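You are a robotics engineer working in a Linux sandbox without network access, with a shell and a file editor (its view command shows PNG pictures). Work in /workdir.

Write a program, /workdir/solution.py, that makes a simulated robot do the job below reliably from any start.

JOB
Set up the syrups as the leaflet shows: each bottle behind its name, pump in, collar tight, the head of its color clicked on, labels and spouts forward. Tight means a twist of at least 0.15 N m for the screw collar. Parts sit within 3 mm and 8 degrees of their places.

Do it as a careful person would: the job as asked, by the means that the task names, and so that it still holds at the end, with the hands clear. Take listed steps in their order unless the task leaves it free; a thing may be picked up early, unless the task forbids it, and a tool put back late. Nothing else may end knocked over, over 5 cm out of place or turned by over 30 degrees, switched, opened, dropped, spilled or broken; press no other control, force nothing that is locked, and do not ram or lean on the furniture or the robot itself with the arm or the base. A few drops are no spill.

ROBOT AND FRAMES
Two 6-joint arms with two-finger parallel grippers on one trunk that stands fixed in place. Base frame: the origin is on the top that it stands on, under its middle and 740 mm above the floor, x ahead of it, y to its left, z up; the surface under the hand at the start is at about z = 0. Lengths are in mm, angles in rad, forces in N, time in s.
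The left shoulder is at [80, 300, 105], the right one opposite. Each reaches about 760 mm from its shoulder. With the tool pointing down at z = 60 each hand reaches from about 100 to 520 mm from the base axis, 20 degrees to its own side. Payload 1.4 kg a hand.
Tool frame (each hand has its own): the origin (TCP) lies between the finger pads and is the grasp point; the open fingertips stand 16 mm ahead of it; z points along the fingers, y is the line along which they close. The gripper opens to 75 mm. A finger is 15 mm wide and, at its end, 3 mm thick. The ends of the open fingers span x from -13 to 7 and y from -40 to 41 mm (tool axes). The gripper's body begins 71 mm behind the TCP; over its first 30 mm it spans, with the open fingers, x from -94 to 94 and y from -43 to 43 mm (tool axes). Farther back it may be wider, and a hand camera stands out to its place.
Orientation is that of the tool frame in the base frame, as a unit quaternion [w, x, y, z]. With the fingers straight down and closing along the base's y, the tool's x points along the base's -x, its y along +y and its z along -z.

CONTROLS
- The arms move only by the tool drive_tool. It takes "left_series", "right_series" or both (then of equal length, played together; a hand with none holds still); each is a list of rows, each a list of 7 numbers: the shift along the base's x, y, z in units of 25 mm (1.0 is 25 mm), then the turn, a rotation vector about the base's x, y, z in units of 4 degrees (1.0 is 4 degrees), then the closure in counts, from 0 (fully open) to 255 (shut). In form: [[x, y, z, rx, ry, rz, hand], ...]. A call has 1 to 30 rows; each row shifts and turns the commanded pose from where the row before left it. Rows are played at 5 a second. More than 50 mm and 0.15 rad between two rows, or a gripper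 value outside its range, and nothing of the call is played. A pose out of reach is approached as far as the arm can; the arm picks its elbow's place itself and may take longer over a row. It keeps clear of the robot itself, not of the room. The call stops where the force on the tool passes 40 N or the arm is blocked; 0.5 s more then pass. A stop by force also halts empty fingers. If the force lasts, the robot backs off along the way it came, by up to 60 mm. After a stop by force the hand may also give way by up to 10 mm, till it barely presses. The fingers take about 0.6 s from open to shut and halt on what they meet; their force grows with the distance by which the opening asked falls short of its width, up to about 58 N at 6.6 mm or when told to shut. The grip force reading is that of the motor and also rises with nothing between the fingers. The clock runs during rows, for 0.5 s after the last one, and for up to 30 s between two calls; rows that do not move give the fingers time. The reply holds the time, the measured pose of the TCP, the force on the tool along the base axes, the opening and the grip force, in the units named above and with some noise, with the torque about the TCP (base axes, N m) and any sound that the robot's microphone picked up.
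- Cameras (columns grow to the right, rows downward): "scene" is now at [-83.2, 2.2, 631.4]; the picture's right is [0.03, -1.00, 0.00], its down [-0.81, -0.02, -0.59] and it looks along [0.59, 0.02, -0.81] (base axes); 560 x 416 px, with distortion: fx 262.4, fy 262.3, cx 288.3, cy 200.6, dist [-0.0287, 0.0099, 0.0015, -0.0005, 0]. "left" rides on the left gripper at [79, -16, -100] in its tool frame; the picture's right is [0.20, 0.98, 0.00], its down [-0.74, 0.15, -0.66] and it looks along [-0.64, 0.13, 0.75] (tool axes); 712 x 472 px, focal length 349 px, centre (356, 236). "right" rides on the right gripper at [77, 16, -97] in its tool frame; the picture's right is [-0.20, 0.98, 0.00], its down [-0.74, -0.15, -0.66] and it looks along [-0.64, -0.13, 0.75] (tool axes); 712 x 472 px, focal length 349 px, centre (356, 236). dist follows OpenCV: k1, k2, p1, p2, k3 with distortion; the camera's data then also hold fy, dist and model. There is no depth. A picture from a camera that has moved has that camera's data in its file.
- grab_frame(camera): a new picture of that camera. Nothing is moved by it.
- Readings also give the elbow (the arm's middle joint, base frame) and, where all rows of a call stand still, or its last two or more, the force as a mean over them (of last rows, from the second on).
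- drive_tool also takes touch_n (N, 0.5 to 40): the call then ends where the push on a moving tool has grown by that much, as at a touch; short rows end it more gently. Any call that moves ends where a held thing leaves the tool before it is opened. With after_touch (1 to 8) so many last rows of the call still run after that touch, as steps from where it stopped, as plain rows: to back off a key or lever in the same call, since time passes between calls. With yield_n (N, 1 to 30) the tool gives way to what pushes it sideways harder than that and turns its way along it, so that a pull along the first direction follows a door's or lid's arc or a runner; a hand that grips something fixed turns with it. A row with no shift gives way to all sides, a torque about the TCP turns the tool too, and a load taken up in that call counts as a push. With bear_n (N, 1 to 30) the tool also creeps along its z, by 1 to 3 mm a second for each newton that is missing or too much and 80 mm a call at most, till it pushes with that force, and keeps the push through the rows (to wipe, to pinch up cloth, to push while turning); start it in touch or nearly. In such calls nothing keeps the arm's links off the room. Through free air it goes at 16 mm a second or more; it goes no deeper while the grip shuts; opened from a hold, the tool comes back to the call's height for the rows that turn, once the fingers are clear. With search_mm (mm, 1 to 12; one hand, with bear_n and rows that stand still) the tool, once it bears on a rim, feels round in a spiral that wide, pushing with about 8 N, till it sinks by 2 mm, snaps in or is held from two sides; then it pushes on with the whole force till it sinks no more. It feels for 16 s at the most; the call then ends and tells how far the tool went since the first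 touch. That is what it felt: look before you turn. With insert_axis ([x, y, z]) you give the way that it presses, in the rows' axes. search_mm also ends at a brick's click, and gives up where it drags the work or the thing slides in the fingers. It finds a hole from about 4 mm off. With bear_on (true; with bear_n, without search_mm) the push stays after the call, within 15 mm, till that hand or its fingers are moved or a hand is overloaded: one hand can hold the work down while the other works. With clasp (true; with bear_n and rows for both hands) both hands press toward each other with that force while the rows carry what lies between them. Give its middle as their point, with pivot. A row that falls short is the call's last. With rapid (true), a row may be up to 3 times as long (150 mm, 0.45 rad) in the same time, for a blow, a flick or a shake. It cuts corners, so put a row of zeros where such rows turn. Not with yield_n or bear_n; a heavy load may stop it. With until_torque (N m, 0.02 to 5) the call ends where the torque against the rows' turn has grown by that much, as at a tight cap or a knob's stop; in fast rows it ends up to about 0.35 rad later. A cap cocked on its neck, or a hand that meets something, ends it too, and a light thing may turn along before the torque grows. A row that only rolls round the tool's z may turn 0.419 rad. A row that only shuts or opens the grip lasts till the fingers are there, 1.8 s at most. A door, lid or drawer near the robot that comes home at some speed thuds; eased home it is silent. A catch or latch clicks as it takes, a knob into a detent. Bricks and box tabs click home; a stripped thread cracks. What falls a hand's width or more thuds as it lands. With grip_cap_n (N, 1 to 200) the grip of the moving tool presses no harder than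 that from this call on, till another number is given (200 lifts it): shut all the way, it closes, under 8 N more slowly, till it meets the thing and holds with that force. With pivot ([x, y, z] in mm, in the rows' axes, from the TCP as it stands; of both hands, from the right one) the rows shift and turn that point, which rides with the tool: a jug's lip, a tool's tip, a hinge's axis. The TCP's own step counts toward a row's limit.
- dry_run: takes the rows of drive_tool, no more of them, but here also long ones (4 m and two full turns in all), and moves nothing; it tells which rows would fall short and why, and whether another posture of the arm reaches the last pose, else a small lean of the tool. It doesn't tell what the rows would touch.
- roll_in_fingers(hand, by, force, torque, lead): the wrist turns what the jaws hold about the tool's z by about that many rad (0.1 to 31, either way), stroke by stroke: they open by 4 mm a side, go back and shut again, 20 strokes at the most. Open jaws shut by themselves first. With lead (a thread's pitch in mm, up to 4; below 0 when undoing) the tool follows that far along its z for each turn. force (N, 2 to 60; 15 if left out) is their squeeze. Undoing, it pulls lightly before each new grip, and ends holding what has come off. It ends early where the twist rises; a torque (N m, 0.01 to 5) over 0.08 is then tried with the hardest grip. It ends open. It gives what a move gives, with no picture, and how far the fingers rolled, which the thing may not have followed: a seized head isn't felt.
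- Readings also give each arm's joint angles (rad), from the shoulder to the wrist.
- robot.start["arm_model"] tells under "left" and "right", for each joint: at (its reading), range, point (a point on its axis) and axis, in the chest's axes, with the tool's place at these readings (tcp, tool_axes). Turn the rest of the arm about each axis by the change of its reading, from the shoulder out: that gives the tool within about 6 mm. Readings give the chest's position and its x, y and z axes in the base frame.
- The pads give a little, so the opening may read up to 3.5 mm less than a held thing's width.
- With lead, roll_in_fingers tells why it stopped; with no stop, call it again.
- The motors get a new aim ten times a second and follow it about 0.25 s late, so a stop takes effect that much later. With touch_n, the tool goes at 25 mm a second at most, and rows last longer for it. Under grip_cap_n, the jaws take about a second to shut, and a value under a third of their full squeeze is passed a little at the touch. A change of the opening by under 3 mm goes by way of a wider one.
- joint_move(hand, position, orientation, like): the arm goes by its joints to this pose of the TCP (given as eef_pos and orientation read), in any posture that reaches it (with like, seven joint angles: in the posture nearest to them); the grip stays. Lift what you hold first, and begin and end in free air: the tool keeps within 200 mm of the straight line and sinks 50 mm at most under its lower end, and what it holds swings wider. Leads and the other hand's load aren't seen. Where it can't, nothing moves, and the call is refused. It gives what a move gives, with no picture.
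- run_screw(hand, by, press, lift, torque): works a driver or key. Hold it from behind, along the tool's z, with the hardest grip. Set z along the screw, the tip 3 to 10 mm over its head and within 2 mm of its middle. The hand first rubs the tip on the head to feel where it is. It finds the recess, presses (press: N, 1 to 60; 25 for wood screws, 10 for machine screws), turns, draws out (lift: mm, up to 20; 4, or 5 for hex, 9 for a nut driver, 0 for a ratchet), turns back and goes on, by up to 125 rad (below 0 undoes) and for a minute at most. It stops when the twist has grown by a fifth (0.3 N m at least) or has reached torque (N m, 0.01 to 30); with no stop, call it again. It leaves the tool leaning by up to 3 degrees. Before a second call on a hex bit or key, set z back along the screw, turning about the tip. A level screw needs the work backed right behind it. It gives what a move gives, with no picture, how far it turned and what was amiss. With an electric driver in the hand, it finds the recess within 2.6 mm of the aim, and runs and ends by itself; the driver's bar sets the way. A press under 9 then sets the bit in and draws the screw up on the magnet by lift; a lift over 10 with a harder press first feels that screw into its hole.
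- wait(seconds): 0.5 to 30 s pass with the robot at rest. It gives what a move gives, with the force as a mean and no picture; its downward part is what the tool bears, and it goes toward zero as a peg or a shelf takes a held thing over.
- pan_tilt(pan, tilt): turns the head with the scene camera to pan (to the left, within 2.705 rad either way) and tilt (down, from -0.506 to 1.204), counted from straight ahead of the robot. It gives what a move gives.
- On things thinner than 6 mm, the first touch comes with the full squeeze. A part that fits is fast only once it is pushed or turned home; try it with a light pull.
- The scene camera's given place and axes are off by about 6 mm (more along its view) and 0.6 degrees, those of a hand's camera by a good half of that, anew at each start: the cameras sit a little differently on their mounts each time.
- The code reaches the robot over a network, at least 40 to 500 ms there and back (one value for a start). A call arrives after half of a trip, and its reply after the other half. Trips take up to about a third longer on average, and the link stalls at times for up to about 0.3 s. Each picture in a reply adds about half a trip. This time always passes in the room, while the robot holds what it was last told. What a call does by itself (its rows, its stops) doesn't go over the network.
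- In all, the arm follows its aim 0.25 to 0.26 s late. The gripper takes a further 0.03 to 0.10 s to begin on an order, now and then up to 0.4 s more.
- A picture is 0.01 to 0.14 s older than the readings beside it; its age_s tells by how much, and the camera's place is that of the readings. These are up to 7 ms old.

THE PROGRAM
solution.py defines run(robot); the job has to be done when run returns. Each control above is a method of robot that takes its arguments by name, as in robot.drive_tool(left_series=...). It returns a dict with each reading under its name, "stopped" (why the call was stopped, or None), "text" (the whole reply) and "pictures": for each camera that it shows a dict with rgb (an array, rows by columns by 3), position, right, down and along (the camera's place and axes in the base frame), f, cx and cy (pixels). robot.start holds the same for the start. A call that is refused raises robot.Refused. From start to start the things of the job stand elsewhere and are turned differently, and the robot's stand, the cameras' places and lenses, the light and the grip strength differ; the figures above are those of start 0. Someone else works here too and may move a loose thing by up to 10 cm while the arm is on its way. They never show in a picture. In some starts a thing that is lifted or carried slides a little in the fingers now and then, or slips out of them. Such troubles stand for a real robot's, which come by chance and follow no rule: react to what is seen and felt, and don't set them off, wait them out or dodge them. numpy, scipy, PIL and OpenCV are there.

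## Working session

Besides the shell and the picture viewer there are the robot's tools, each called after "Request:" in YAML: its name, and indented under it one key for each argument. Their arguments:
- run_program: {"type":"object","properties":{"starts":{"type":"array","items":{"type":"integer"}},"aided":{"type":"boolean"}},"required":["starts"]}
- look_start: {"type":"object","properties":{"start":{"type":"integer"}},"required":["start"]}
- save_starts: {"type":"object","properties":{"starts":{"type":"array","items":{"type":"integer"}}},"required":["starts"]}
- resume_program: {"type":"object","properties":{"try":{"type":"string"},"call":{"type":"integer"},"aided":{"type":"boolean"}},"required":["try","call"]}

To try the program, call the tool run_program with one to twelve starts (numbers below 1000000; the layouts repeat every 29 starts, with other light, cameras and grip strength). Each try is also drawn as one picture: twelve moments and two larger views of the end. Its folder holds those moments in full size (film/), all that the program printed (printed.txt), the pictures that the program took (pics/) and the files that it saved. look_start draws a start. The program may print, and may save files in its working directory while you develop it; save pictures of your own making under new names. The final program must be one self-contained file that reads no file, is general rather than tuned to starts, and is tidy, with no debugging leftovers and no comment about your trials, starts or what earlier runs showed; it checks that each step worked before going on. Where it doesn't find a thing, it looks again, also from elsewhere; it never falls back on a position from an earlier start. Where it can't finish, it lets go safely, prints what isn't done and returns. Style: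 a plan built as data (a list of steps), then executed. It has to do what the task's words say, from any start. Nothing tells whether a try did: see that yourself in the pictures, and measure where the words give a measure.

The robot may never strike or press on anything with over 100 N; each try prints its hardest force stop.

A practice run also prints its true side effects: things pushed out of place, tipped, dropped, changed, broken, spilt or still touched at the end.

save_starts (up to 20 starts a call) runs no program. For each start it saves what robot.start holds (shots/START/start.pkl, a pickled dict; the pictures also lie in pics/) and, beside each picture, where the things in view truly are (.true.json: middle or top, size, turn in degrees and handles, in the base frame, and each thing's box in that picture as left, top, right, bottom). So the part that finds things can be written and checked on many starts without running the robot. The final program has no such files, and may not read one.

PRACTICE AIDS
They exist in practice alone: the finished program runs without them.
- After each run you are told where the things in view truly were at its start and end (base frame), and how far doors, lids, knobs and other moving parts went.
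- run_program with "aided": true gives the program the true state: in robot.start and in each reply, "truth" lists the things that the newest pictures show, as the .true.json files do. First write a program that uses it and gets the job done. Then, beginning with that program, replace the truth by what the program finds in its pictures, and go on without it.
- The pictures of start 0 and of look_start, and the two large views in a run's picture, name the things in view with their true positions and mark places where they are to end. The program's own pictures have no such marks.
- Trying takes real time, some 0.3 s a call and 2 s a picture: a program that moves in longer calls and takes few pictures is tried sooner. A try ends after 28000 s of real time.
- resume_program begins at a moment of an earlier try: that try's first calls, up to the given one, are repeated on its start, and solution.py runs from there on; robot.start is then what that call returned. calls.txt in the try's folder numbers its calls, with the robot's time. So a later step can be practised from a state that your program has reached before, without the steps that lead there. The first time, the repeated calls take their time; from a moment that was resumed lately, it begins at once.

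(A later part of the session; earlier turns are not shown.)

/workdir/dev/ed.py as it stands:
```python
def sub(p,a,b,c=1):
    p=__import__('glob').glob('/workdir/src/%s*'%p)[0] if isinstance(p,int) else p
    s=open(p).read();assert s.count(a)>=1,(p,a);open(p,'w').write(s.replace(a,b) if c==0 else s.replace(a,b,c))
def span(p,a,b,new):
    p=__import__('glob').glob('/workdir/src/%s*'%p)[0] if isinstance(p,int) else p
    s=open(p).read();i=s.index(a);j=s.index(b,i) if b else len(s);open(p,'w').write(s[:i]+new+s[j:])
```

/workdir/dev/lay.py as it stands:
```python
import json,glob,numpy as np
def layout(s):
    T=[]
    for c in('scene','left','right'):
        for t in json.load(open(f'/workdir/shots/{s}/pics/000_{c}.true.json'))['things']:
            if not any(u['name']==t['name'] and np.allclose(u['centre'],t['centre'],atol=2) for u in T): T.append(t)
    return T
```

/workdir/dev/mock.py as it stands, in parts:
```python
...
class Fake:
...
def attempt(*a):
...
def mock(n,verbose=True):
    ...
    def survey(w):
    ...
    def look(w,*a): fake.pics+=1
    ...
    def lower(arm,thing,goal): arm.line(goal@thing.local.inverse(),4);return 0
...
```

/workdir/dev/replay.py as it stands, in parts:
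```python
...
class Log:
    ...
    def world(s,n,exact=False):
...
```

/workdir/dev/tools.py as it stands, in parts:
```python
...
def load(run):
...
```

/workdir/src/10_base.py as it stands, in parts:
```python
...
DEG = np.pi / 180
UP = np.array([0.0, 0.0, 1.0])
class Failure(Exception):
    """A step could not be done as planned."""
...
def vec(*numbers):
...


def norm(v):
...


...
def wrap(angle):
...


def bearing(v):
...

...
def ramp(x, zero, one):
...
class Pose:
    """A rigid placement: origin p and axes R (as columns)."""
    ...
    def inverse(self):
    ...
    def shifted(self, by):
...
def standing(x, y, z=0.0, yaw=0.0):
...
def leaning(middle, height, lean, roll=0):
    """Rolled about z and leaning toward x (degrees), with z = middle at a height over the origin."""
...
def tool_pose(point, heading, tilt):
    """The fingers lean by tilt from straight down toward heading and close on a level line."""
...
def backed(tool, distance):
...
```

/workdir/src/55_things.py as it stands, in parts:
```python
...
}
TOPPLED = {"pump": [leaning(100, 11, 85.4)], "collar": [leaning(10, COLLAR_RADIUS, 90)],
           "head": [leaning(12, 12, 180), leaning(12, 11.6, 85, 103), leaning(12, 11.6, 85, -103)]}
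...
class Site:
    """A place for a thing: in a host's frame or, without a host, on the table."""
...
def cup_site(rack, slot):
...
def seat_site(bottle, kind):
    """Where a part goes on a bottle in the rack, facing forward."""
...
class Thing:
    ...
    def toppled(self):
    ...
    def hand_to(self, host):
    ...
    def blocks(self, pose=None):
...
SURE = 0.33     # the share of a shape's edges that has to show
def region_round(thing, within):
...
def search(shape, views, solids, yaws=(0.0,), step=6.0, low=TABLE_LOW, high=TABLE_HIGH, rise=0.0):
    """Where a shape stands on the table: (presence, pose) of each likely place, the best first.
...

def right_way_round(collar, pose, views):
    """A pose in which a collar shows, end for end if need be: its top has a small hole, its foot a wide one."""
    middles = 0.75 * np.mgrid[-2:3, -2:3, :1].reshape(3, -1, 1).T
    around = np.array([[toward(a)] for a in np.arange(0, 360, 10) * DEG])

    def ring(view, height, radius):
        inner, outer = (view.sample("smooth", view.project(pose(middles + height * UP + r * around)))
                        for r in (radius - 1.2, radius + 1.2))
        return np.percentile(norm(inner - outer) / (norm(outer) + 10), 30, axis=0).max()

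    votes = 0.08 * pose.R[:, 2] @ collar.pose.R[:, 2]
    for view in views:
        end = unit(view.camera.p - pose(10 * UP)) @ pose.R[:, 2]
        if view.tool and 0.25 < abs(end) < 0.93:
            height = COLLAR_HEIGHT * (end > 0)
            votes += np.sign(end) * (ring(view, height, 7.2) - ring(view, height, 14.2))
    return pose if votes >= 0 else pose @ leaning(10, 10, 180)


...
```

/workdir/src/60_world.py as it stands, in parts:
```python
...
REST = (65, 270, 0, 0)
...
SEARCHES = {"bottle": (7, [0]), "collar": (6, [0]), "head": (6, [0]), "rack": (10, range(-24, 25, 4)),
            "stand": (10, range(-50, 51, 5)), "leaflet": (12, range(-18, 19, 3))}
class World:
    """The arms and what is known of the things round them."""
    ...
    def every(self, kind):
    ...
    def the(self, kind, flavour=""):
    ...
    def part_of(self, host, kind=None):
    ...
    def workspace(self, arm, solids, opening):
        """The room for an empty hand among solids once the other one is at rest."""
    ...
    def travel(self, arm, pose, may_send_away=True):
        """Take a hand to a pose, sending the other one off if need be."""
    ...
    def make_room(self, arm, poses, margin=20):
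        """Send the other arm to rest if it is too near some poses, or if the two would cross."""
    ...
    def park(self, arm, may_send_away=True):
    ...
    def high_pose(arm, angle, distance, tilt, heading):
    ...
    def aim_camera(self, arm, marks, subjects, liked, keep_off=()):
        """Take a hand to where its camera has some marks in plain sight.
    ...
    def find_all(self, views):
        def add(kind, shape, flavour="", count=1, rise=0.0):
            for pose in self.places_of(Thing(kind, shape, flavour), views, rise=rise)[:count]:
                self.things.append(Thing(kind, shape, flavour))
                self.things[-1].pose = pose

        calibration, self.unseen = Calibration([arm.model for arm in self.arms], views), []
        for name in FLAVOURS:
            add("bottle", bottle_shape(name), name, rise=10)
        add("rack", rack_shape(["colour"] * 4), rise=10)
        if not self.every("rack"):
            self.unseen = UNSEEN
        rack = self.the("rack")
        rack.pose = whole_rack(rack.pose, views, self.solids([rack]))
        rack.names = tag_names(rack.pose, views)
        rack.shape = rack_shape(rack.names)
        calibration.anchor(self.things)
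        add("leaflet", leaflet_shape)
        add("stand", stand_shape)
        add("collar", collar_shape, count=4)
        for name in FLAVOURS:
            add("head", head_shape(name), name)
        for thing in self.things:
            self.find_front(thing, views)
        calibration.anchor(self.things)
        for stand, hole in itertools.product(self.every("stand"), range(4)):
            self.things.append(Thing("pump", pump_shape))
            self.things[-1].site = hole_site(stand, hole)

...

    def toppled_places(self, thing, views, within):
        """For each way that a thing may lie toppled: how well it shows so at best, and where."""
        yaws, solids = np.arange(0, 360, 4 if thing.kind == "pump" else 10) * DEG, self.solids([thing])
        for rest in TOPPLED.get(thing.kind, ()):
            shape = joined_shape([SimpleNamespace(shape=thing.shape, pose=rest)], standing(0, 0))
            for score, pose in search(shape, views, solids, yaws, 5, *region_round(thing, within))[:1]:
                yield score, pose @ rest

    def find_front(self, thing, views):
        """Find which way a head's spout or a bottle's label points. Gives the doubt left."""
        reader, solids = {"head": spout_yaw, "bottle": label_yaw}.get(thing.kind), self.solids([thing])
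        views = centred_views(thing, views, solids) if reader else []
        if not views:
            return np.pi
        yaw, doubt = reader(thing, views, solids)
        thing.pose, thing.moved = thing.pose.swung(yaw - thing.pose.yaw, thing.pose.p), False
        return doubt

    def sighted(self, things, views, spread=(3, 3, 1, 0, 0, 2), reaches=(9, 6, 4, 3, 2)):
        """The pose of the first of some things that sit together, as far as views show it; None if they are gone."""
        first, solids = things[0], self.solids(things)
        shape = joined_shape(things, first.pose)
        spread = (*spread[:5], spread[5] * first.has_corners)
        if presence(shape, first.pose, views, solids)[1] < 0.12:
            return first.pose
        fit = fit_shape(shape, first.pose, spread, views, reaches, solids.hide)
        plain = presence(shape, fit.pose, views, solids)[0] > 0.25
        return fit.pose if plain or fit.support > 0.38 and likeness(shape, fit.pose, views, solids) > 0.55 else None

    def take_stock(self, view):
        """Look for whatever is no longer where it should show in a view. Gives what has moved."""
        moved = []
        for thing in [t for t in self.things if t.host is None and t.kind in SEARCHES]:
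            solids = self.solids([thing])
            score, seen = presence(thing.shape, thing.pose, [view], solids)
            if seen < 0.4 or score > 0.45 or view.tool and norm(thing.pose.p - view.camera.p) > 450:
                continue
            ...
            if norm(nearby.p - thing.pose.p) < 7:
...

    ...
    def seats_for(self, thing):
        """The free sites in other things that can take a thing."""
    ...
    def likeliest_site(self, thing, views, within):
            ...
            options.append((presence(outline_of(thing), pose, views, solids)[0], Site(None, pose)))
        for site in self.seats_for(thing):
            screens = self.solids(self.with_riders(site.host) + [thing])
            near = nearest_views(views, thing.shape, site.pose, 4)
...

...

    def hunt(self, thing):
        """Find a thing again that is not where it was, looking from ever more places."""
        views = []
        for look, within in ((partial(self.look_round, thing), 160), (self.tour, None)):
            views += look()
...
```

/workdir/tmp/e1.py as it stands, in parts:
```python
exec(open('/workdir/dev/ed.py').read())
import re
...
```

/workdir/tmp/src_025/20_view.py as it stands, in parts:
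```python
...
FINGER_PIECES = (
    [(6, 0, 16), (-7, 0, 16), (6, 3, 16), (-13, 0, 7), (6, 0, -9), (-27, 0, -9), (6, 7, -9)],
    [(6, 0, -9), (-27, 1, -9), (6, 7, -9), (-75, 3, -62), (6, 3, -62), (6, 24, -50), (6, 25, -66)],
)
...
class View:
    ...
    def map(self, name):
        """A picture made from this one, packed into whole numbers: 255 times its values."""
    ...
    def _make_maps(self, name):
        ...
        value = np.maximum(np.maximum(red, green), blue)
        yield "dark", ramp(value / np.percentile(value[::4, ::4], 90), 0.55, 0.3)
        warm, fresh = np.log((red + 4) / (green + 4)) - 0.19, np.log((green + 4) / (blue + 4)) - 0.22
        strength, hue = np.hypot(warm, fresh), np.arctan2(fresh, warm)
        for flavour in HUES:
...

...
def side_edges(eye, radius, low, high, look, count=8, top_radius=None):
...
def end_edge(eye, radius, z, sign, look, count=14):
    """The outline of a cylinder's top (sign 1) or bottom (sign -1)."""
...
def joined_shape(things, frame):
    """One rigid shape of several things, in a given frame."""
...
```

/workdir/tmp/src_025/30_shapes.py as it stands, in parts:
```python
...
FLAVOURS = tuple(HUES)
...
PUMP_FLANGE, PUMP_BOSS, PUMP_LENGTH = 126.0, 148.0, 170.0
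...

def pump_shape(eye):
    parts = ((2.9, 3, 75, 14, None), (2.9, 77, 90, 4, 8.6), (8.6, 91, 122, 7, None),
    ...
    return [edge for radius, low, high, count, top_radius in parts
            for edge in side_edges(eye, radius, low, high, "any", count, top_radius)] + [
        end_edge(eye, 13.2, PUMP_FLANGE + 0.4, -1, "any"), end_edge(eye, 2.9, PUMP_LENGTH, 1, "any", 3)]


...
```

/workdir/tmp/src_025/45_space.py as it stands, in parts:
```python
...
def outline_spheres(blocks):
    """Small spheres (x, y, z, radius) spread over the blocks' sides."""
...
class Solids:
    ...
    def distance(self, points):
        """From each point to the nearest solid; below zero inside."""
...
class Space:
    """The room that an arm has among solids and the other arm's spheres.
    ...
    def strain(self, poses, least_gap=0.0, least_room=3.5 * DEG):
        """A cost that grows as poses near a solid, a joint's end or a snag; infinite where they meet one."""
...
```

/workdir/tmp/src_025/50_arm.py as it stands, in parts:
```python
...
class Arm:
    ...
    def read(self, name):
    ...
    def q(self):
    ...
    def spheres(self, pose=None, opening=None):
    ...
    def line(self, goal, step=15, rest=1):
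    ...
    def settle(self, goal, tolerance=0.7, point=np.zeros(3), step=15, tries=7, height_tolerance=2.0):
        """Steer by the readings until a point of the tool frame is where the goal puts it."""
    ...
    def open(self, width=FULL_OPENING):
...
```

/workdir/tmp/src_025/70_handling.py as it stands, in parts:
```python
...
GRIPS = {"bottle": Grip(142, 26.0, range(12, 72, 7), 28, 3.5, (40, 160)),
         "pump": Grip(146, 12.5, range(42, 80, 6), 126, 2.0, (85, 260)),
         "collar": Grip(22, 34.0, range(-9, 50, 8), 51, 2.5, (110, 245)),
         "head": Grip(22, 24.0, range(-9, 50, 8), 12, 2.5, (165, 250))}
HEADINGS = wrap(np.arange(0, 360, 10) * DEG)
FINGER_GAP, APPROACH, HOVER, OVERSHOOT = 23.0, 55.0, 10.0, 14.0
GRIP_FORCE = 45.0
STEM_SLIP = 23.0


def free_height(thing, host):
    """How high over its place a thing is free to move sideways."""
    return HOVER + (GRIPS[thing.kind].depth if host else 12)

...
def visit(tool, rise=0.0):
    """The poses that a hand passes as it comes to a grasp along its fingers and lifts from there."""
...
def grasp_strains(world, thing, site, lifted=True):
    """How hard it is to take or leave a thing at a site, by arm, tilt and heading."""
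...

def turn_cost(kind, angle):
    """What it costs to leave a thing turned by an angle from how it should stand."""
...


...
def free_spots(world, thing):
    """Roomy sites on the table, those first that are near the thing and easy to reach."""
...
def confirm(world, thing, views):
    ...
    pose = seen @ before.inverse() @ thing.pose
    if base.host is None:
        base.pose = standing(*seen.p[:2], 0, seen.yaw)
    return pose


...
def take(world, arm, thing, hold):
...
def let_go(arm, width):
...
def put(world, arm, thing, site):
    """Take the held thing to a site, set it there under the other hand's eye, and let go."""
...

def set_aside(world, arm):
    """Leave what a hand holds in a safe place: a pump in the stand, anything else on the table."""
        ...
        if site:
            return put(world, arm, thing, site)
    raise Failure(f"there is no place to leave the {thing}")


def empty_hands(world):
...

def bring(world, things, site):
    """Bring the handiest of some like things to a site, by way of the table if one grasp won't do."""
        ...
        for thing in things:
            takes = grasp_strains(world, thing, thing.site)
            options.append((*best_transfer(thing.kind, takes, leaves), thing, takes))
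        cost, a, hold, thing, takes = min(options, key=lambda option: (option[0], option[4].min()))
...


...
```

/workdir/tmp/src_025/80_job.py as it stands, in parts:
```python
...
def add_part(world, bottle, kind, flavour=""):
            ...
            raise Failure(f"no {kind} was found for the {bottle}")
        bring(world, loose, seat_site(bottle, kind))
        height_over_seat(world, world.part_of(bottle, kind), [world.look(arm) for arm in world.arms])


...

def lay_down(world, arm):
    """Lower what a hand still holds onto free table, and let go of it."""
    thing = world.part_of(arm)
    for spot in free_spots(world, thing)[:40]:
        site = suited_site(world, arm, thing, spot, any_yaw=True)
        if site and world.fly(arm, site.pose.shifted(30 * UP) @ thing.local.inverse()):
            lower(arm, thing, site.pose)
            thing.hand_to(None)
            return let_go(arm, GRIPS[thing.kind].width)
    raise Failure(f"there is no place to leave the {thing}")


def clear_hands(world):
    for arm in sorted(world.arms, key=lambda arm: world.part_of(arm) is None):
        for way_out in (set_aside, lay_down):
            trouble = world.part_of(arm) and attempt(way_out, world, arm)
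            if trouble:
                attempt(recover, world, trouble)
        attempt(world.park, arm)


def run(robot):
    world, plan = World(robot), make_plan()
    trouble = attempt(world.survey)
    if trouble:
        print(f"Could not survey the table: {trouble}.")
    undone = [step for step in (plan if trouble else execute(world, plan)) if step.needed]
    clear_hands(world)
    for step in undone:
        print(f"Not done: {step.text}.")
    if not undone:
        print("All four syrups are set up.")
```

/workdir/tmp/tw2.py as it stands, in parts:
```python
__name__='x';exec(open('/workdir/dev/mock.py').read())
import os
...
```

View /workdir/tmp/a.png

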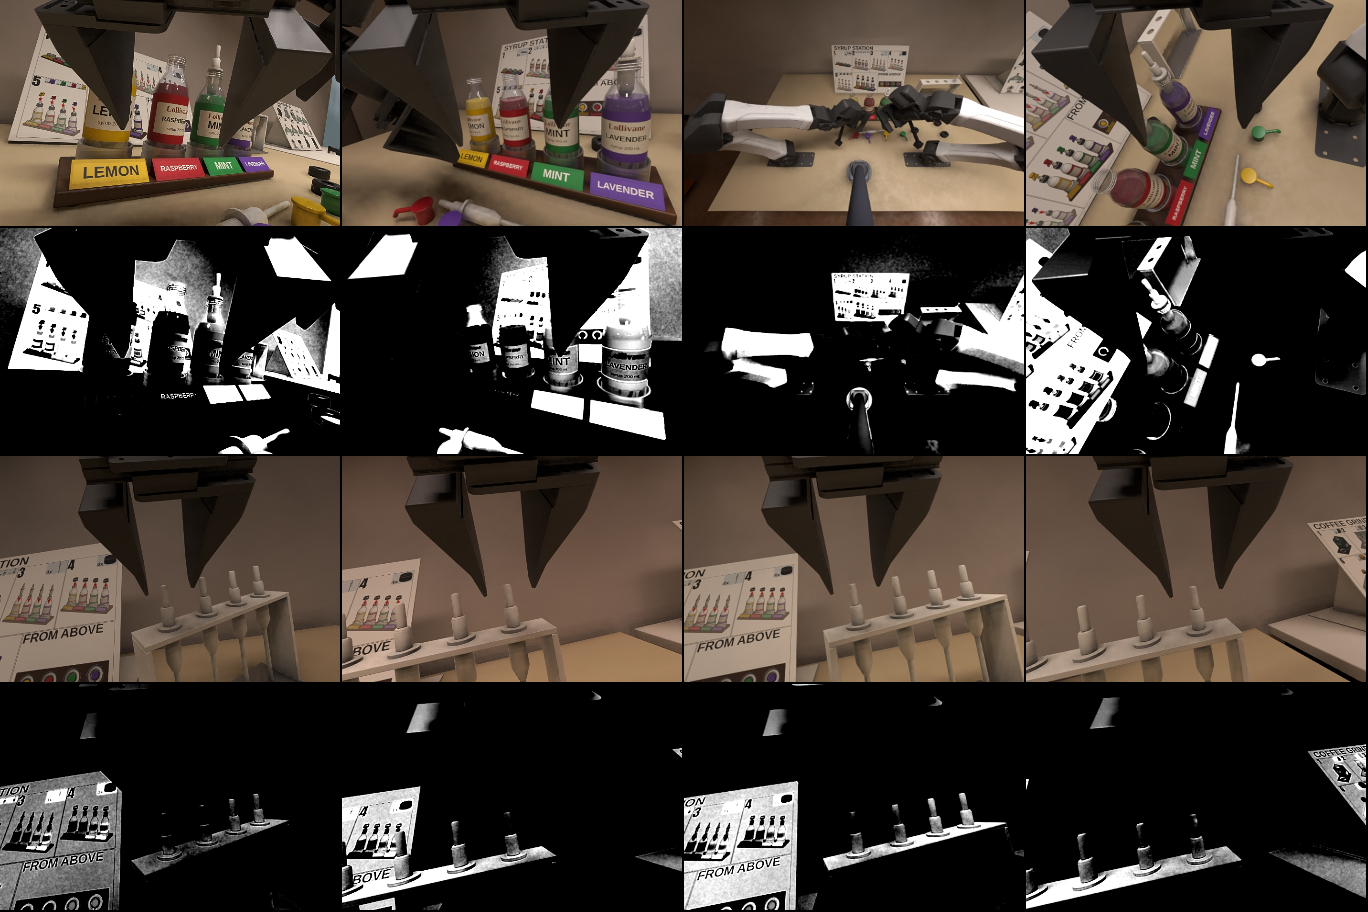

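```bash
cd /workdir; cat > dev/rep.py <<'E'
def rep(f,a,b):
    p=__import__('glob').glob('/workdir/src/%s*'%f)[0];s=open(p).read();assert s.count(a)==1,(f,a,s.count(a));open(p,'w').write(s.replace(a,b))
exec(open('/workdir/dev/ed.py').read())
E
cat > tmp/e2.py <<'E'
exec(open('/workdir/dev/rep.py').read())
rep(20,'''        yield "dark", ramp(value / np.percentile(value[::4, ::4], 90), 0.55, 0.3)
        warm, fresh = np.log((red + 4) / (green + 4)) - 0.19, np.log((green + 4) / (blue + 4)) - 0.22
''','''        dark = ramp(value / np.percentile(value[::4, ::4], 90), 0.55, 0.3)
        yield "dark", dark
        warm, fresh = np.log((red + 4) / (green + 4)) - 0.19, np.log((green + 4) / (blue + 4)) - 0.22
        if name == "pale":
            table = np.percentile((warm + fresh)[dark < 0.2], 70)
            yield name, ramp(table - warm - fresh, 0.06, 0.14) * (1 - dark)
''')
rep(30,'def pump_shape(eye):','def pump_shape(eye, look="any"):')
rep(30,'''side_edges(eye, radius, low, high, "any", count, top_radius)] + [
        end_edge(eye, 13.2, PUMP_FLANGE + 0.4, -1, "any"), end_edge(eye, 2.9, PUMP_LENGTH, 1, "any", 3)]''','''side_edges(eye, radius, low, high, look, count, top_radius)] + [
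        end_edge(eye, 13.2, PUMP_FLANGE + 0.4, -1, look), end_edge(eye, 2.9, PUMP_LENGTH, 1, look, 3)]''')
rep(55,'def right_way_round(collar, pose, views):','def right_way_round(pose, expected, views):')
rep(55,'@ collar.pose.R[:, 2]','@ expected.R[:, 2]')
span(60,'    def toppled_places','    def find_front','''    def lying_places(self, thing, rests, views, within):
        """Where a thing may lie on the table in any of some ways: (presence, pose) of each likely place."""
        long, solids = thing.kind == "pump", self.solids([thing])
        for rest in rests:
            part = SimpleNamespace(shape=partial(pump_shape, look="pale") if long else thing.shape, pose=rest)
            for score, pose in search(joined_shape([part], standing(0, 0)), views, solids,
                                      np.arange(0, 360, 4 if long else 12) * DEG, 5, *region_round(thing, within), 1):
                if solids.distance(outline_spheres(thing.blocks(pose @ rest))[:, :3]).min() > -7:
                    yield score, pose @ rest

''')
rep(60,'if reader else []','if reader and not thing.toppled else []')
rep(60,'spread[5] * first.has_corners)','spread[5] * (first.has_corners or first.toppled))')
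rep(60,'if t.host is None and t.kind in SEARCHES]','if t.host is None and t.kind in SEARCHES and not t.toppled]')
rep(60,'''        for site in self.seats_for(thing):
            screens''','''        for score, pose in self.lying_places(thing, TOPPLED.get(thing.kind, ()), views, within):
            options.append((score - 0.06, Site(None, pose)))
        for site in self.seats_for(thing):
            screens''')
rep(60,'''    def hunt(self, thing):''','''    def see_how_it_lies(self, thing, expected):
        """Look at a part on the table from three sides, as it may have toppled. Gives whether it is there."""
        marks = outline_spheres(thing.blocks())[:, :3]
        arm = min(self.arms, key=lambda arm: (bool(self.part_of(arm)), norm(marks.mean(0) - arm.model.base)))
        self.park(self.other(arm))
        views = [self.look(arm) for angle in (-55 * DEG, 0, 55 * DEG)
                 if self.aim_camera(arm, marks, [thing], [bearing(marks.mean(0) - arm.model.base) + angle])]
        rests, within = TOPPLED[thing.kind], 130
        if thing.kind != "pump":
            rests, within = rests + [standing(0, 0)], 45
        score, pose = max(self.lying_places(thing, rests, views, within),
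                          key=lambda place: place[0] + 0.04 * (place[1].lean < DEG), default=(0, None))
        if score > SURE:
            thing.pose = right_way_round(pose, expected, views) if thing.kind == "collar" else pose
            self.find_front(thing, views)
        return score > SURE or not views

    def hunt(self, thing):''')
rep(60,'''        views = []
        for look, within in''','''        views, expected = [], thing.pose
        for look, within in''')
rep(60,'''                self.find_front(thing, views)
                return
''','''                self.find_front(thing, views)
                if thing.host or thing.kind not in TOPPLED or self.see_how_it_lies(thing, expected):
                    return
''')
rep(70,'''    if base.host is None:
        base.pose = standing(*seen.p[:2], 0, seen.yaw)
    return pose
''','''    if base.kind == "collar" and (end_for_end := right_way_round(seen, before, views)) is not seen:
        base.pose = end_for_end
        raise Failure("the collar lies the other way round")
    if base.host is None and not base.toppled:
        base.pose = standing(*seen.p[:2], 0, seen.yaw)
    return pose
''')
rep(70,'''def set_aside(world, arm):''','''def lay_down(world, arm):
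    """Leave what a hand holds on free table, a pump flat and anything else as upright as can be.

    The hand leans across the arm's reach, where a next grasp can lean either way."""
    thing, other = world.part_of(arm), world.other(arm)
    space = Space(arm.model, world.solids([thing]), other.spheres(world.high_pose(other, *REST)),
                  GRIPS[thing.kind].width + FINGER_GAP, thing.blocks(thing.local))
    lowest, options = np.vstack([space.load[:, :3], FINGERTIP_CORNERS]), []
    ideal = tilt_against(thing.local.inverse()) - PUMP_LYING * (thing.kind == "pump") * np.sign(-thing.local.R[0, 2])
    for (rank, spot), heading, tilt in itertools.product(
            enumerate(free_spots(world, thing)[:30]), HEADINGS[::2], [ideal, *LOW_TILTS]):
        tool = tool_pose(spot.pose.p, bearing(spot.pose.p - arm.model.base) + heading, tilt)
        cost = abs(tilt - ideal) / (6 * DEG) + 1.5 * abs(abs(heading) - 85 * DEG) + rank / 20
        options.append((cost, tool.shifted((3 - tool(lowest)[:, 2].min()) * UP)))
    best, least = None, np.inf
    for cost, tool in sorted(options, key=lambda option: option[0]):
        if cost < least and (cost := cost + space.strain([tool, tool.shifted(30 * UP), backed(tool, APPROACH)])) < least:
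            best, least = tool, cost
    if best is None:
        raise Failure(f"there is no place to leave the {thing}")
    world.make_room(arm, visit(best))
    world.travel(arm, best.shifted(30 * UP))
    arm.settle(best.shifted(14 * UP), 2.0)
    lower(arm, thing, best @ thing.local)
    arm.line(arm.pose.shifted(UP), 4)
    thing.hand_to(None)
    arm.model.load = 0.0
    let_go(arm, GRIPS[thing.kind].width)


def set_aside(world, arm):''')
rep(70,'''            return put(world, arm, thing, site)
    raise Failure(f"there is no place to leave the {thing}")
''','''            return put(world, arm, thing, site)
    lay_down(world, arm)
    world.hunt(thing)
''')
rep(70,'''def turn_cost(kind''','''def tilt_against(hold):
    """How far the fingers lean from a thing's axis, given the tool's pose in the thing's frame."""
    return np.arctan2(-hold.R[2, 0], -hold.R[2, 2])


def pinches(world, thing):
    """The ways to take a toppled thing from above, as (cost, arm, hold)."""
    pose, (heights, best_tilt) = thing.pose, PINCHES[thing.kind]
    across = pose.R[:, 0] if thing.kind == "head" else np.cross(pose.R[:, 2], UP)
    headings = bearing(across) + vec(-90, 90) * DEG if norm(across) > 0.5 else HEADINGS
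    for arm in world.arms:
        space = world.workspace(arm, world.solids(), GRIPS[thing.kind].width + FINGER_GAP)
        for height, heading, tilt in itertools.product(heights, headings, LOW_TILTS):
            tool = tool_pose(pose(height * UP), heading, tilt) @ Pose(vec(1, 0, -6))
            tool = backed(tool, max(3.5 - tool(FINGERTIP_CORNERS)[:, 2].min(), 0) / np.cos(tilt))
            hold = pose.inverse() @ tool
            cost = abs(wrap(tilt_against(hold) - best_tilt)) / (12 * DEG) + 15 * (height != heights[0])
            yield cost + space.strain(visit(tool, free_height(thing, None))), arm, hold


def turn_cost(kind''')
rep(70,'''STEM_SLIP = 23.0
''','''STEM_SLIP = 23.0
# For a toppled thing: the heights over its foot to take it at, the proper one first, and the best tilt against it.
PINCHES = {"pump": ((143, 108, 98, 60), 66 * DEG), "collar": ((10,), 6 * DEG), "head": ((5,), 6 * DEG)}
LOW_TILTS = np.arange(-45, 51, 5) * DEG
FINGERTIP_CORNERS = np.array(FINGER_PIECES[0], float)
''')
rep(55,'''TOPPLED = {"pump": [leaning(100, 11, 85.4)],''','''PUMP_LYING = 85.4 * DEG
TOPPLED = {"pump": [leaning(100, 11, PUMP_LYING / DEG)],''')
rep(70,'''def bring(world, things, site):''','''def pick_up(world, thing):
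    """Get a toppled thing back on its foot, in as many grasps as that takes; a pump stays in the hand."""
    for _ in range(5):
        if not thing.toppled:
            return thing
        empty_hands(world)
        cost, arm, hold = min(pinches(world, thing), key=lambda pinch: pinch[0])
        if cost == np.inf:
            raise Failure(f"no hand can pick up the toppled {thing}")
        take(world, arm, thing, hold)
        if thing.kind != "pump" or hold.p[2] < PUMP_FLANGE or not 0 < tilt_against(hold) < 83 * DEG:
            lay_down(world, arm)
            world.hunt(thing)
    raise Failure(f"the {thing} does not stay upright")


def bring(world, things, site):''')
rep(80,'''        bring(world, loose, seat_site(bottle, kind))''','''        upright = [thing for thing in loose if not thing.toppled]
        bring(world, upright or [pick_up(world, loose[0])], seat_site(bottle, kind))''')
rep(80,'''    takes = grasp_strains(world, thing, thing.site)
    arm, hold, spot''','''    takes = grasp_strains(world, thing, pick_up(world, thing).site)
    arm, hold, spot''')
span(80,'def lay_down','def clear_hands','')
E
python tmp/e2.py; cat dev/mock.py | head -70
```

```text
exec(open('/workdir/dev/tools.py').read());exec(open('/workdir/dev/lay.py').read())
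import traceback
RK={**pickle.load(open('/workdir/tmp/rk0.pkl','rb')),**pickle.load(open('/workdir/tmp/rk1.pkl','rb'))}
class Fake:
    class Refused(Exception): pass
    def __init__(s,n):
        s.start=pickle.load(open(f'/workdir/shots/{n}/start.pkl','rb'));s.pose={h:read_pose(s.start,h) for h in('left','right')};s.w={h:75. for h in s.pose};s.t=0;s.calls=0;s.pics=0;s.rows=0
    def reply(s):
        r=dict(clock=s.t,text='',stopped=None)
        for h,p in s.pose.items():
            x,y,z,w=Rotation.from_matrix(p.R).as_quat();r[h+'_eef_pos']=p.p;r[h+'_orientation']=[w,x,y,z];r[h+'_gripper_width']=s.w[h];r[h+'_ft_torque']=[0,0,.1];r[h+'_force']=[0,0,0]
        return r
    def drive_tool(s,**k):
        s.calls+=1
        for h in s.pose:
            for row in k.get(h+'_series',[]):
                d=np.array(row[:6])*ROW_UNITS
                if norm(d[:3])>50 or norm(d[3:])>.15: raise RuntimeError(f'row too long {d}')
                s.pose[h]=s.pose[h].nudged(d);s.w[h]=max(75*(1-row[6]/255),s.w[h]-20 if row[6]==255 and 'grip_cap_n' in k and row is k[h+'_series'][0] else s.w[h] if row[6]==255 else 0);s.t+=.2;s.rows+=1
        s.t+=.8
        return s.reply()
    def wait(s,seconds): s.t+=seconds;return s.reply()
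def setup(world,n):
    T=layout(n)
    def add(kind,shape,p,yaw,fl=''):
        t=Thing(kind,shape,fl);t.pose=standing(p[0],p[1],0,yaw);world.things.append(t);return t
    rp,ry,lp,ly=RK[n]
    r=add('rack',rack_shape(FLAVOURS),rp,ry*DEG if abs(ry)>.5 else ry);r.names=FLAVOURS
    add('leaflet',leaflet_shape,lp,ly*DEG if abs(ly)>.5 else ly)
    P=[t for t in T if t['name']=='syrup pump'];st=add('stand',stand_shape,np.mean([t['centre'] for t in P],0),(P[0]['yaw']+90)*DEG)
    assert len(P)==4
    for h in range(4): t=Thing('pump',pump_shape);t.site=hole_site(st,h);world.things.append(t)
    H=[t for t in T if 'head' in t['name']];assert len(H)==4
    for f,t in zip(FLAVOURS,H): y=(t['yaw']+90)*DEG;add('head',head_shape(f),t['centre']+14*toward(y),y,f)
    for t in T:
        if 'collar' in t['name']: add('collar',collar_shape,t['centre'],0)
        for f in FLAVOURS:
            if f in t['name'] and 'head' not in t['name']: add('bottle',bottle_shape(f),t['centre'],(t['yaw']+90)*DEG,f)
    while len(world.every('collar'))<4:
        c=Thing('collar',collar_shape);c.pose=standing(250,-330);add('collar',collar_shape,free_spots(world,c)[0].pose.p,0)
    world.unseen=[box((world.the('leaflet').pose.p[0]+200,1200),(-900,900),(0,900))]
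    for a in world.arms: world.open_views[a]=a.model.view(world.link.robot.start['pictures'][a.hand],75)
attempt0=attempt
def attempt(*a):
    t=attempt0(*a)
    if t and not isinstance(t,Failure): traceback.print_exception(t,file=sys.stdout)
    return t
def mock(n,verbose=True):
    fake=Fake(n)
    def survey(w):
        for a in w.arms: fake.pose[a.hand]=w.high_pose(a,*REST)
        w.link.reading=fake.reply()
        for a in w.arms: a.take_reading_as_order()
        w.unseen=[];setup(w,n);fake.world=w
    def look(w,*a): fake.pics+=1
    World.survey=survey;World.look=World.overview=look;World.take_stock=lambda *a:[];World.follow_nudges=lambda *a:None;World.find_front=lambda *a:0;World.sighted=lambda *a:None
    g=globals()
    def lower(arm,thing,goal): arm.line(goal@thing.local.inverse(),4);return 0
    def screw(collar,arm,first,stroke):
        swing(arm,first.swung(stroke,collar.pose.p),collar.pose.p);swing(arm,first,collar.pose.p)
        print('      twist',arm.hand,'tilt %.0f'%(np.arccos(-first.R[2,2])/DEG),'from %.0f'%(wrap(bearing(first.R[:,1])-np.pi/2)/DEG),'stroke %.0f'%(stroke/DEG),'| hold',desc(fake.world.other(arm).pose))
    def desc(p): return '%s head %.0f tilt %.0f'%(p.p.round(),wrap(bearing(p.R[:,1])-np.pi/2)/DEG,np.arccos(-p.R[2,2])/DEG)
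    if 'take0' not in g: g['take0']=take;g['let_go0']=let_go;g['aim0']=World.aim_camera
    def take_(w,a,t,h): print('      take',t,a.hand,desc(t.pose@h));take0(w,a,t,h)
    def let_go_(a,w): print('      leave',a.hand,desc(a.pose),'room %.0f'%(joint_room(a.q)/DEG));let_go0(a,w)
    def aim(w,a,marks,s,liked,*r):
        ok=aim0(w,a,marks,s,liked,*r);c=a.pose@a.model.mount();d=marks.mean(0)-c.p
        print('      aim',a.hand,ok,'dist %.0f off %.0f elev %.0f'%(norm(d),abs(wrap(bearing(d)-np.array(liked))).min()/DEG,np.arcsin(-d[2]/norm(d))/DEG));return ok
    World.aim_camera=aim
    if 'route0' not in g: g['route0']=Space.route
```

```bash
cd /workdir; sed -n 70,100p dev/mock.py | cut -c1-260; python - <<'E'
exec(open('/workdir/dev/rep.py').read())
rep(70,'''    ideal = tilt_against(thing.local.inverse()) - PUMP_LYING * (thing.kind == "pump") * np.sign(-thing.local.R[0, 2])
''','''    ideal = tilt_against(thing.local.inverse())
    ideal -= np.sign(ideal) * PUMP_LYING * (thing.kind == "pump")
''')
E
```

```text
    if 'route0' not in g: g['route0']=Space.route
    cnt=[0]
    def route(s,a,b,e):
        t=time.time();r=route0(s,a,b,e)
        if e>200 and (r is None or time.time()-t>2):
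            cnt[0]+=1;who=[f.name for f in traceback.extract_stack()][-5:-1]
            print('      ROUTE',n,cnt[0],s.model.hand,r is not None,'%.1fs'%(time.time()-t),who,desc(s.model.tool(a)),'->',desc(s.model.tool(b)))
            pickle.dump((s,a,b,who),open(f'/workdir/tmp/routes/{n}_{cnt[0]}.pk','wb'))
        return r
    Space.route=route
    g.update(confirm=lambda w,t,v:t.pose,measure_hold=lambda *a:None,measure_site=lambda w,s,v:s.pose,lower=lower,press_home=lambda *a:True,holds=lambda *a:True,height_over_seat=lambda *a:0,screw_down=screw,take=take_,let_go=let_go_,TRIES=2)
    t=time.time();run(fake);print('START',n,'clock %.0f'%fake.t,'calls',fake.calls,'pics',fake.pics,'cpu %.0f'%(time.time()-t))
if __name__=='__main__':
    for n in map(int,sys.argv[1:]):
        try: mock(n)
        except Exception: traceback.print_exc(file=sys.stdout)
```

```bash
cd /workdir; cat > dev/mock2.py <<'E'
src=open('/workdir/dev/mock.py').read().split("if __name__")[0].replace("t=time.time();run(fake)","return fake;run(fake)")
exec(src)
import io,contextlib
def settle(t):
    p=t.pose;c=p((100 if t.kind=='pump' else 11)*UP);b=bearing(p.R[:,2]);l=p.lean/DEG
    lo,hi={'collar':(55,120),'head':(30,125),'pump':(-1,999)}[t.kind]
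    if l<lo: t.pose=standing(*c[:2],0,p.yaw)
    elif l>hi: t.pose=standing(*c[:2],0,p.yaw+np.pi)@leaning(*(10,10) if t.kind=='collar' else (12,12),180)
    else: t.pose=max((standing(*c[:2],0,b)@r for r in TOPPLED[t.kind]),key=lambda q:np.trace(q.R.T@p.R))
    return l
def case(n,kind,k):
    rnd=np.random.default_rng(n*100+k);log=[];buf=io.StringIO();t0=time.time()
    with contextlib.redirect_stdout(buf):
        fake=mock(n);w=World(fake);w.survey();rack=w.the('rack')
        World.hunt=lambda w,t:log.append('lean%.0f'%settle(t))
        for i,b in enumerate(w.every('bottle')):
            b.site=cup_site(rack,FLAVOURS.index(b.flavour))
            for kk in ('pump','collar','head'):
                if kk==kind: break
                w.every(kk)[i].site=seat_site(b,kk)
        t=w.every(kind)[1];b=w.the('bottle',t.flavour or FLAVOURS[rnd.integers(4)])
        R=TOPPLED[kind]+[leaning(10,10,180)]*(kind=='collar');r=R[k%len(R)]
        while True:
            t.site=Site(None,standing(rnd.uniform(130,400),rnd.uniform(-300,250),0,rnd.uniform(-3.14,3.14))@r)
            if w.solids([t]).distance(outline_spheres(t.blocks())[:,:3]).min()>0: break
        p0=t.pose;take1=take
        def tk(w,a,t,h): log.append('%s%.0f/%.0f'%(a.hand[0],tilt_against(h)/DEG,h.p[2]));take1(w,a,t,h)
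        globals()['take']=tk
        tr=attempt(add_part,w,b,kind,t.flavour)
    print(n,kind,k,p0.p.round()[:2],'lean %.0f dir %.0f'%(p0.lean/DEG,bearing(p0.R[:,2])/DEG),'behind'*bool(rack.pose.inverse()(p0.p)[0]>0),*log,tr or 'OK','%.0fs'%(time.time()-t0),flush=True)
for n in map(int,sys.argv[1:]):
    for kind in ('pump','collar','head'):
        for k in range(3): case(n,kind,k)
E
(python dev/mock2.py 1 5 9 > tmp/m1.txt 2>&1 & python dev/mock2.py 3 12 17 > tmp/m2.txt 2>&1; wait); cat tmp/m1.txt tmp/m2.txt | cut -c1-170 | head -70
```

```text
1 pump 0 [362. 235.] lean 85 dir 172  r54/146 OK 4s
1 pump 1 [143.  78.] lean 85 dir 33  r54/146 OK 4s
1 pump 2 [259. 248.] lean 85 dir -73  r54/146 OK 4s
1 collar 0 [ 301. -138.] lean 90 dir -164  r39/22 OK 4s
1 collar 1 [227. 132.] lean 180 dir 33  r39/22 OK 4s
1 collar 2 [285. 163.] lean 90 dir -73  r39/22 OK 4s
1 head 0 [142. 236.] lean 180 dir 35  r-130/2 lean85 l80/6 lean31 l70/7 lean22 l7/22 l47/22 OK 18s
1 head 1 [ 300. -144.] lean 85 dir 152  l-35/16 lean2 l47/22 OK 5s
1 head 2 [179.  12.] lean 85 dir 117  l-45/14 lean6 l47/22 OK 5s
5 pump 0 [156. 158.] lean 85 dir 21  r48/146 OK 3s
5 pump 1 [452. 291.] lean 85 dir -154 behind r48/146 OK 4s
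5 pump 2 [135. 169.] lean 85 dir -12  r60/146 OK 4s
5 collar 0 [253. 161.] lean 90 dir -67  r31/22 OK 5s
5 collar 1 [363. 246.] lean 180 dir -154 behind r31/22 OK 6s
5 collar 2 [222. 150.] lean 90 dir -12  r39/22 OK 5s
<string>:62: RuntimeWarning: invalid value encountered in arccos
5 head 0 [283. 170.] lean 180 dir 52  l-145/1 lean100 l85/5 lean34 l55/10 lean5 l7/22 l47/22 OK 20s
5 head 1 [389.  58.] lean 85 dir -29 behind no hand can pick up the toppled raspberry head 0s
5 head 2 [ 172. -103.] lean 85 dir 113  l-35/16 lean1 l-1/22 l47/22 OK 14s
9 pump 0 [194. 284.] lean 85 dir -121  r54/146 OK 4s
9 pump 1 [ 318. -301.] lean 85 dir 107  r54/146 OK 3s
9 pump 2 [292.  84.] lean 85 dir 33  r54/146 OK 3s
9 collar 0 [147. 208.] lean 90 dir -121  r39/22 OK 4s
9 collar 1 [ 140. -130.] lean 180 dir -134  r39/22 OK 4s
9 collar 2 [367. 132.] lean 90 dir 33  r39/22 OK 4s
9 head 0 [174. 121.] lean 180 dir -1  r-130/2 lean86 r80/6 lean30 r80/6 lean31 r80/6 lean31 r80/6 lean31 the raspberry head does not stay upright 8s
9 head 1 [318. 225.] lean 85 dir -53  l70/7 lean21 l-1/22 r39/22 OK 5s
9 head 2 [188. 189.] lean 85 dir 107  l-80/8 lean35 r-35/16 lean0 l15/22 r39/22 OK 9s
3 pump 0 [280.   9.] lean 85 dir -89  r60/146 OK 4s
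3 pump 1 [310. -15.] lean 85 dir 175  r60/146 OK 4s
3 pump 2 [227. 214.] lean 85 dir 20  r60/146 OK 4s
3 collar 0 [281. -81.] lean 90 dir -89  r39/22 OK 5s
3 collar 1 [ 184. -109.] lean 180 dir 154  r39/22 OK 4s
3 collar 2 [311. 246.] lean 90 dir 20  r39/22 OK 5s
3 head 0 [198. 114.] lean 180 dir 119  l140/-0 lean89 l70/7 lean20 l-1/22 l47/22 OK 12s
3 head 1 [ 231. -180.] lean 85 dir -55  r-65/10 lean25 r7/22 r47/22 OK 10s
3 head 2 [328.  80.] lean 85 dir 128  l-35/16 lean1 l7/22 l47/22 OK 11s
12 pump 0 [ 368. -271.] lean 85 dir 90 behind r48/146 OK 5s
12 pump 1 [441. -29.] lean 85 dir -115 behind r48/146 OK 5s
12 pump 2 [ 118. -136.] lean 85 dir -65  r48/146 OK 5s
12 collar 0 [158.  85.] lean 90 dir -114  r31/22 OK 5s
12 collar 1 [ 399. -119.] lean 180 dir -115 behind r31/22 OK 5s
12 collar 2 [ 374. -112.] lean 90 dir -162 behind r31/22 OK 5s
<string>:62: RuntimeWarning: invalid value encountered in arccos
12 head 0 [ 286. -251.] lean 180 dir 66  r135/0 lean85 r-85/7 lean44 r90/4 lean40 r-95/5 lean51 r80/6 lean30 the raspberry head does not stay upright 12s
12 head 1 [ 250. -179.] lean 85 dir -90  r-40/15 lean1 r-9/22 r47/22 OK 7s
12 head 2 [ 154. -106.] lean 85 dir -158  r-40/15 lean1 r39/22 OK 5s
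17 pump 0 [218. 236.] lean 85 dir -143  r54/146 OK 5s
17 pump 1 [187. 145.] lean 85 dir 25  r54/146 OK 3s
17 pump 2 [ 87. -70.] lean 85 dir -21  r48/146 OK 3s
17 collar 0 [147. 182.] lean 90 dir -143  r39/22 OK 3s
17 collar 1 [213.  72.] lean 180 dir -123  r31/22 OK 4s
17 collar 2 [ 146. -236.] lean 90 dir -118  r31/22 OK 5s
17 head 0 [154. 103.] lean 180 dir 13  r-145/1 lean100 l80/6 lean31 l70/7 lean20 l-9/22 l47/22 OK 13s
17 head 1 [183. 143.] lean 85 dir -146  l60/9 lean10 l39/22 OK 4s
17 head 2 [ 322. -270.] lean 85 dir -144  no hand can pick up the toppled raspberry head 0s
```

```bash
cd /workdir; python - <<'E'
exec(open('/workdir/dev/rep.py').read())
rep(70,'15 * (height != heights[0])','(heights[0] - height) / 4')
rep(70,'"head": ((5,), 6 * DEG)','"head": ((5, 3, 1), 6 * DEG)')
sub('/workdir/dev/mock2.py',"        R=TOPPLED","        w.things=[x for x in w.things if x.kind!=kind or x is t or kind=='head']\n        R=TOPPLED")
E
(python dev/mock2.py 1 5 9 > tmp/m1.txt 2>&1 & python dev/mock2.py 3 12 17 > tmp/m2.txt 2>&1; wait); cat tmp/m1.txt tmp/m2.txt | grep -v Runtime | cut -c1-170 | head -70
```

```text
1 pump 0 [362. 235.] lean 85 dir 172  l-85/144 lean81 l90/142 lean85 l65/145 OK 13s
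1 pump 1 [143.  78.] lean 85 dir 33  l65/145 OK 2s
1 pump 2 [259. 248.] lean 85 dir -73  l100/105 lean80 l115/139 lean84 l65/145 OK 13s
1 collar 0 [ 301. -138.] lean 90 dir -164  r-45/15 lean5 r39/22 OK 6s
1 collar 1 [227. 132.] lean 180 dir 33  r-130/2 lean84 l85/10 lean36 l39/22 OK 9s
1 collar 2 [285. 163.] lean 90 dir -73  r-60/14 lean15 l39/22 OK 7s
1 head 0 [142. 236.] lean 180 dir 35  r-130/2 lean85 l80/6 lean31 l70/7 lean22 l7/22 l47/22 OK 19s
1 head 1 [ 300. -144.] lean 85 dir 152  l-35/16 lean2 l47/22 OK 7s
1 head 2 [179.  12.] lean 85 dir 117  l-45/14 lean6 l47/22 OK 8s
5 pump 0 [156. 158.] lean 85 dir 21  l65/145 OK 2s
5 pump 1 [452. 291.] lean 85 dir -154 behind r-35/150 lean85 r-35/150 lean86 r-35/150 lean85 r-35/150 lean86 r-35/150 lean85 the pump does not stay upright 4s
5 pump 2 [135. 169.] lean 85 dir -12  r115/139 lean86 r85/142 lean82 r85/142 lean81 r85/142 lean81 r85/142 lean81 the pump does not stay upright 13s
5 collar 0 [253. 161.] lean 90 dir -67  l120/6 lean69 l95/8 lean44 l47/22 OK 5s
5 collar 1 [363. 246.] lean 180 dir -154 behind r-130/2 lean86 l85/10 lean36 r47/22 OK 10s
5 collar 2 [222. 150.] lean 90 dir -12  no hand can pick up the toppled collar 0s
5 head 0 [283. 170.] lean 180 dir 52  l-145/1 lean100 l85/5 lean34 l55/10 lean5 l7/22 l47/22 OK 19s
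5 head 1 [389.  58.] lean 85 dir -29 behind no hand can pick up the toppled raspberry head 0s
5 head 2 [ 172. -103.] lean 85 dir 113  l-35/16 lean1 l-1/22 l47/22 OK 13s
9 pump 0 [194. 284.] lean 85 dir -121  l65/145 OK 2s
9 pump 1 [ 318. -301.] lean 85 dir 107  r65/145 OK 1s
9 pump 2 [292.  84.] lean 85 dir 33  l80/143 OK 1s
9 collar 0 [147. 208.] lean 90 dir -121  l-85/12 lean41 r39/22 OK 4s
9 collar 1 [ 140. -130.] lean 180 dir -134  l-130/2 lean86 r-40/15 lean2 r39/22 OK 10s
9 collar 2 [367. 132.] lean 90 dir 33  l75/11 lean25 r39/22 OK 4s
9 head 0 [174. 121.] lean 180 dir -1  r-130/2 lean86 r80/6 lean30 r80/6 lean31 r80/6 lean31 r80/6 lean31 the raspberry head does not stay upright 11s
9 head 1 [318. 225.] lean 85 dir -53  l70/7 lean21 l-1/22 r39/22 OK 7s
9 head 2 [188. 189.] lean 85 dir 107  l-80/8 lean35 r-35/16 lean0 l15/22 r39/22 OK 12s
3 pump 0 [280.   9.] lean 85 dir -89  l95/141 lean81 l85/142 lean82 l65/145 OK 14s
3 pump 1 [310. -15.] lean 85 dir 175  r70/144 OK 3s
3 pump 2 [227. 214.] lean 85 dir 20  l75/144 OK 2s
3 collar 0 [281. -81.] lean 90 dir -89  l95/8 lean44 l39/22 OK 6s
3 collar 1 [ 184. -109.] lean 180 dir 154  l-130/2 lean85 l95/8 lean44 l39/22 OK 9s
3 collar 2 [311. 246.] lean 90 dir 20  l75/11 lean26 r39/22 OK 5s
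3 head 0 [198. 114.] lean 180 dir 119  l140/-0 lean89 l70/7 lean20 l-1/22 l47/22 OK 13s
3 head 1 [ 231. -180.] lean 85 dir -55  r-65/10 lean25 r7/22 r47/22 OK 11s
3 head 2 [328.  80.] lean 85 dir 128  l-35/16 lean1 l7/22 l47/22 OK 12s
12 pump 0 [ 368. -271.] lean 85 dir 90 behind r70/144 OK 3s
12 pump 1 [441. -29.] lean 85 dir -115 behind l130/137 lean90 l65/145 OK 8s
12 pump 2 [ 118. -136.] lean 85 dir -65  r65/145 OK 2s
12 collar 0 [158.  85.] lean 90 dir -114  r-50/15 lean10 r39/22 OK 6s
12 collar 1 [ 399. -119.] lean 180 dir -115 behind l-130/2 lean85 l55/13 lean4 l39/22 OK 8s
12 collar 2 [ 225. -256.] lean 90 dir -104  r50/13 lean0 r39/22 OK 5s
12 head 0 [ 286. -251.] lean 180 dir 66  r135/0 lean85 r-85/7 lean44 r90/4 lean40 r-95/5 lean51 r80/6 lean30 the raspberry head does not stay upright 12s
12 head 1 [ 250. -179.] lean 85 dir -90  r-40/15 lean1 r-9/22 r47/22 OK 10s
12 head 2 [ 154. -106.] lean 85 dir -158  r-40/15 lean1 r39/22 OK 4s
17 pump 0 [218. 236.] lean 85 dir -143  l80/143 OK 2s
17 pump 1 [187. 145.] lean 85 dir 25  l65/145 OK 2s
17 pump 2 [ 87. -70.] lean 85 dir -21  l105/140 lean81 l85/142 lean82 l65/145 OK 13s
17 collar 0 [147. 182.] lean 90 dir -143  l-75/13 lean31 l39/22 OK 3s
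17 collar 1 [213.  72.] lean 180 dir -123  l140/-0 lean89 r-50/15 lean5 r39/22 OK 10s
17 collar 2 [ 146. -236.] lean 90 dir -118  l130/5 lean79 l90/9 lean40 l39/22 OK 6s
17 head 0 [154. 103.] lean 180 dir 13  r-145/1 lean100 l80/6 lean31 l70/7 lean20 l-9/22 l47/22 OK 10s
17 head 1 [183. 143.] lean 85 dir -146  l60/9 lean10 l39/22 OK 4s
17 head 2 [ 322. -270.] lean 85 dir -144  no hand can pick up the toppled raspberry head 0s
```

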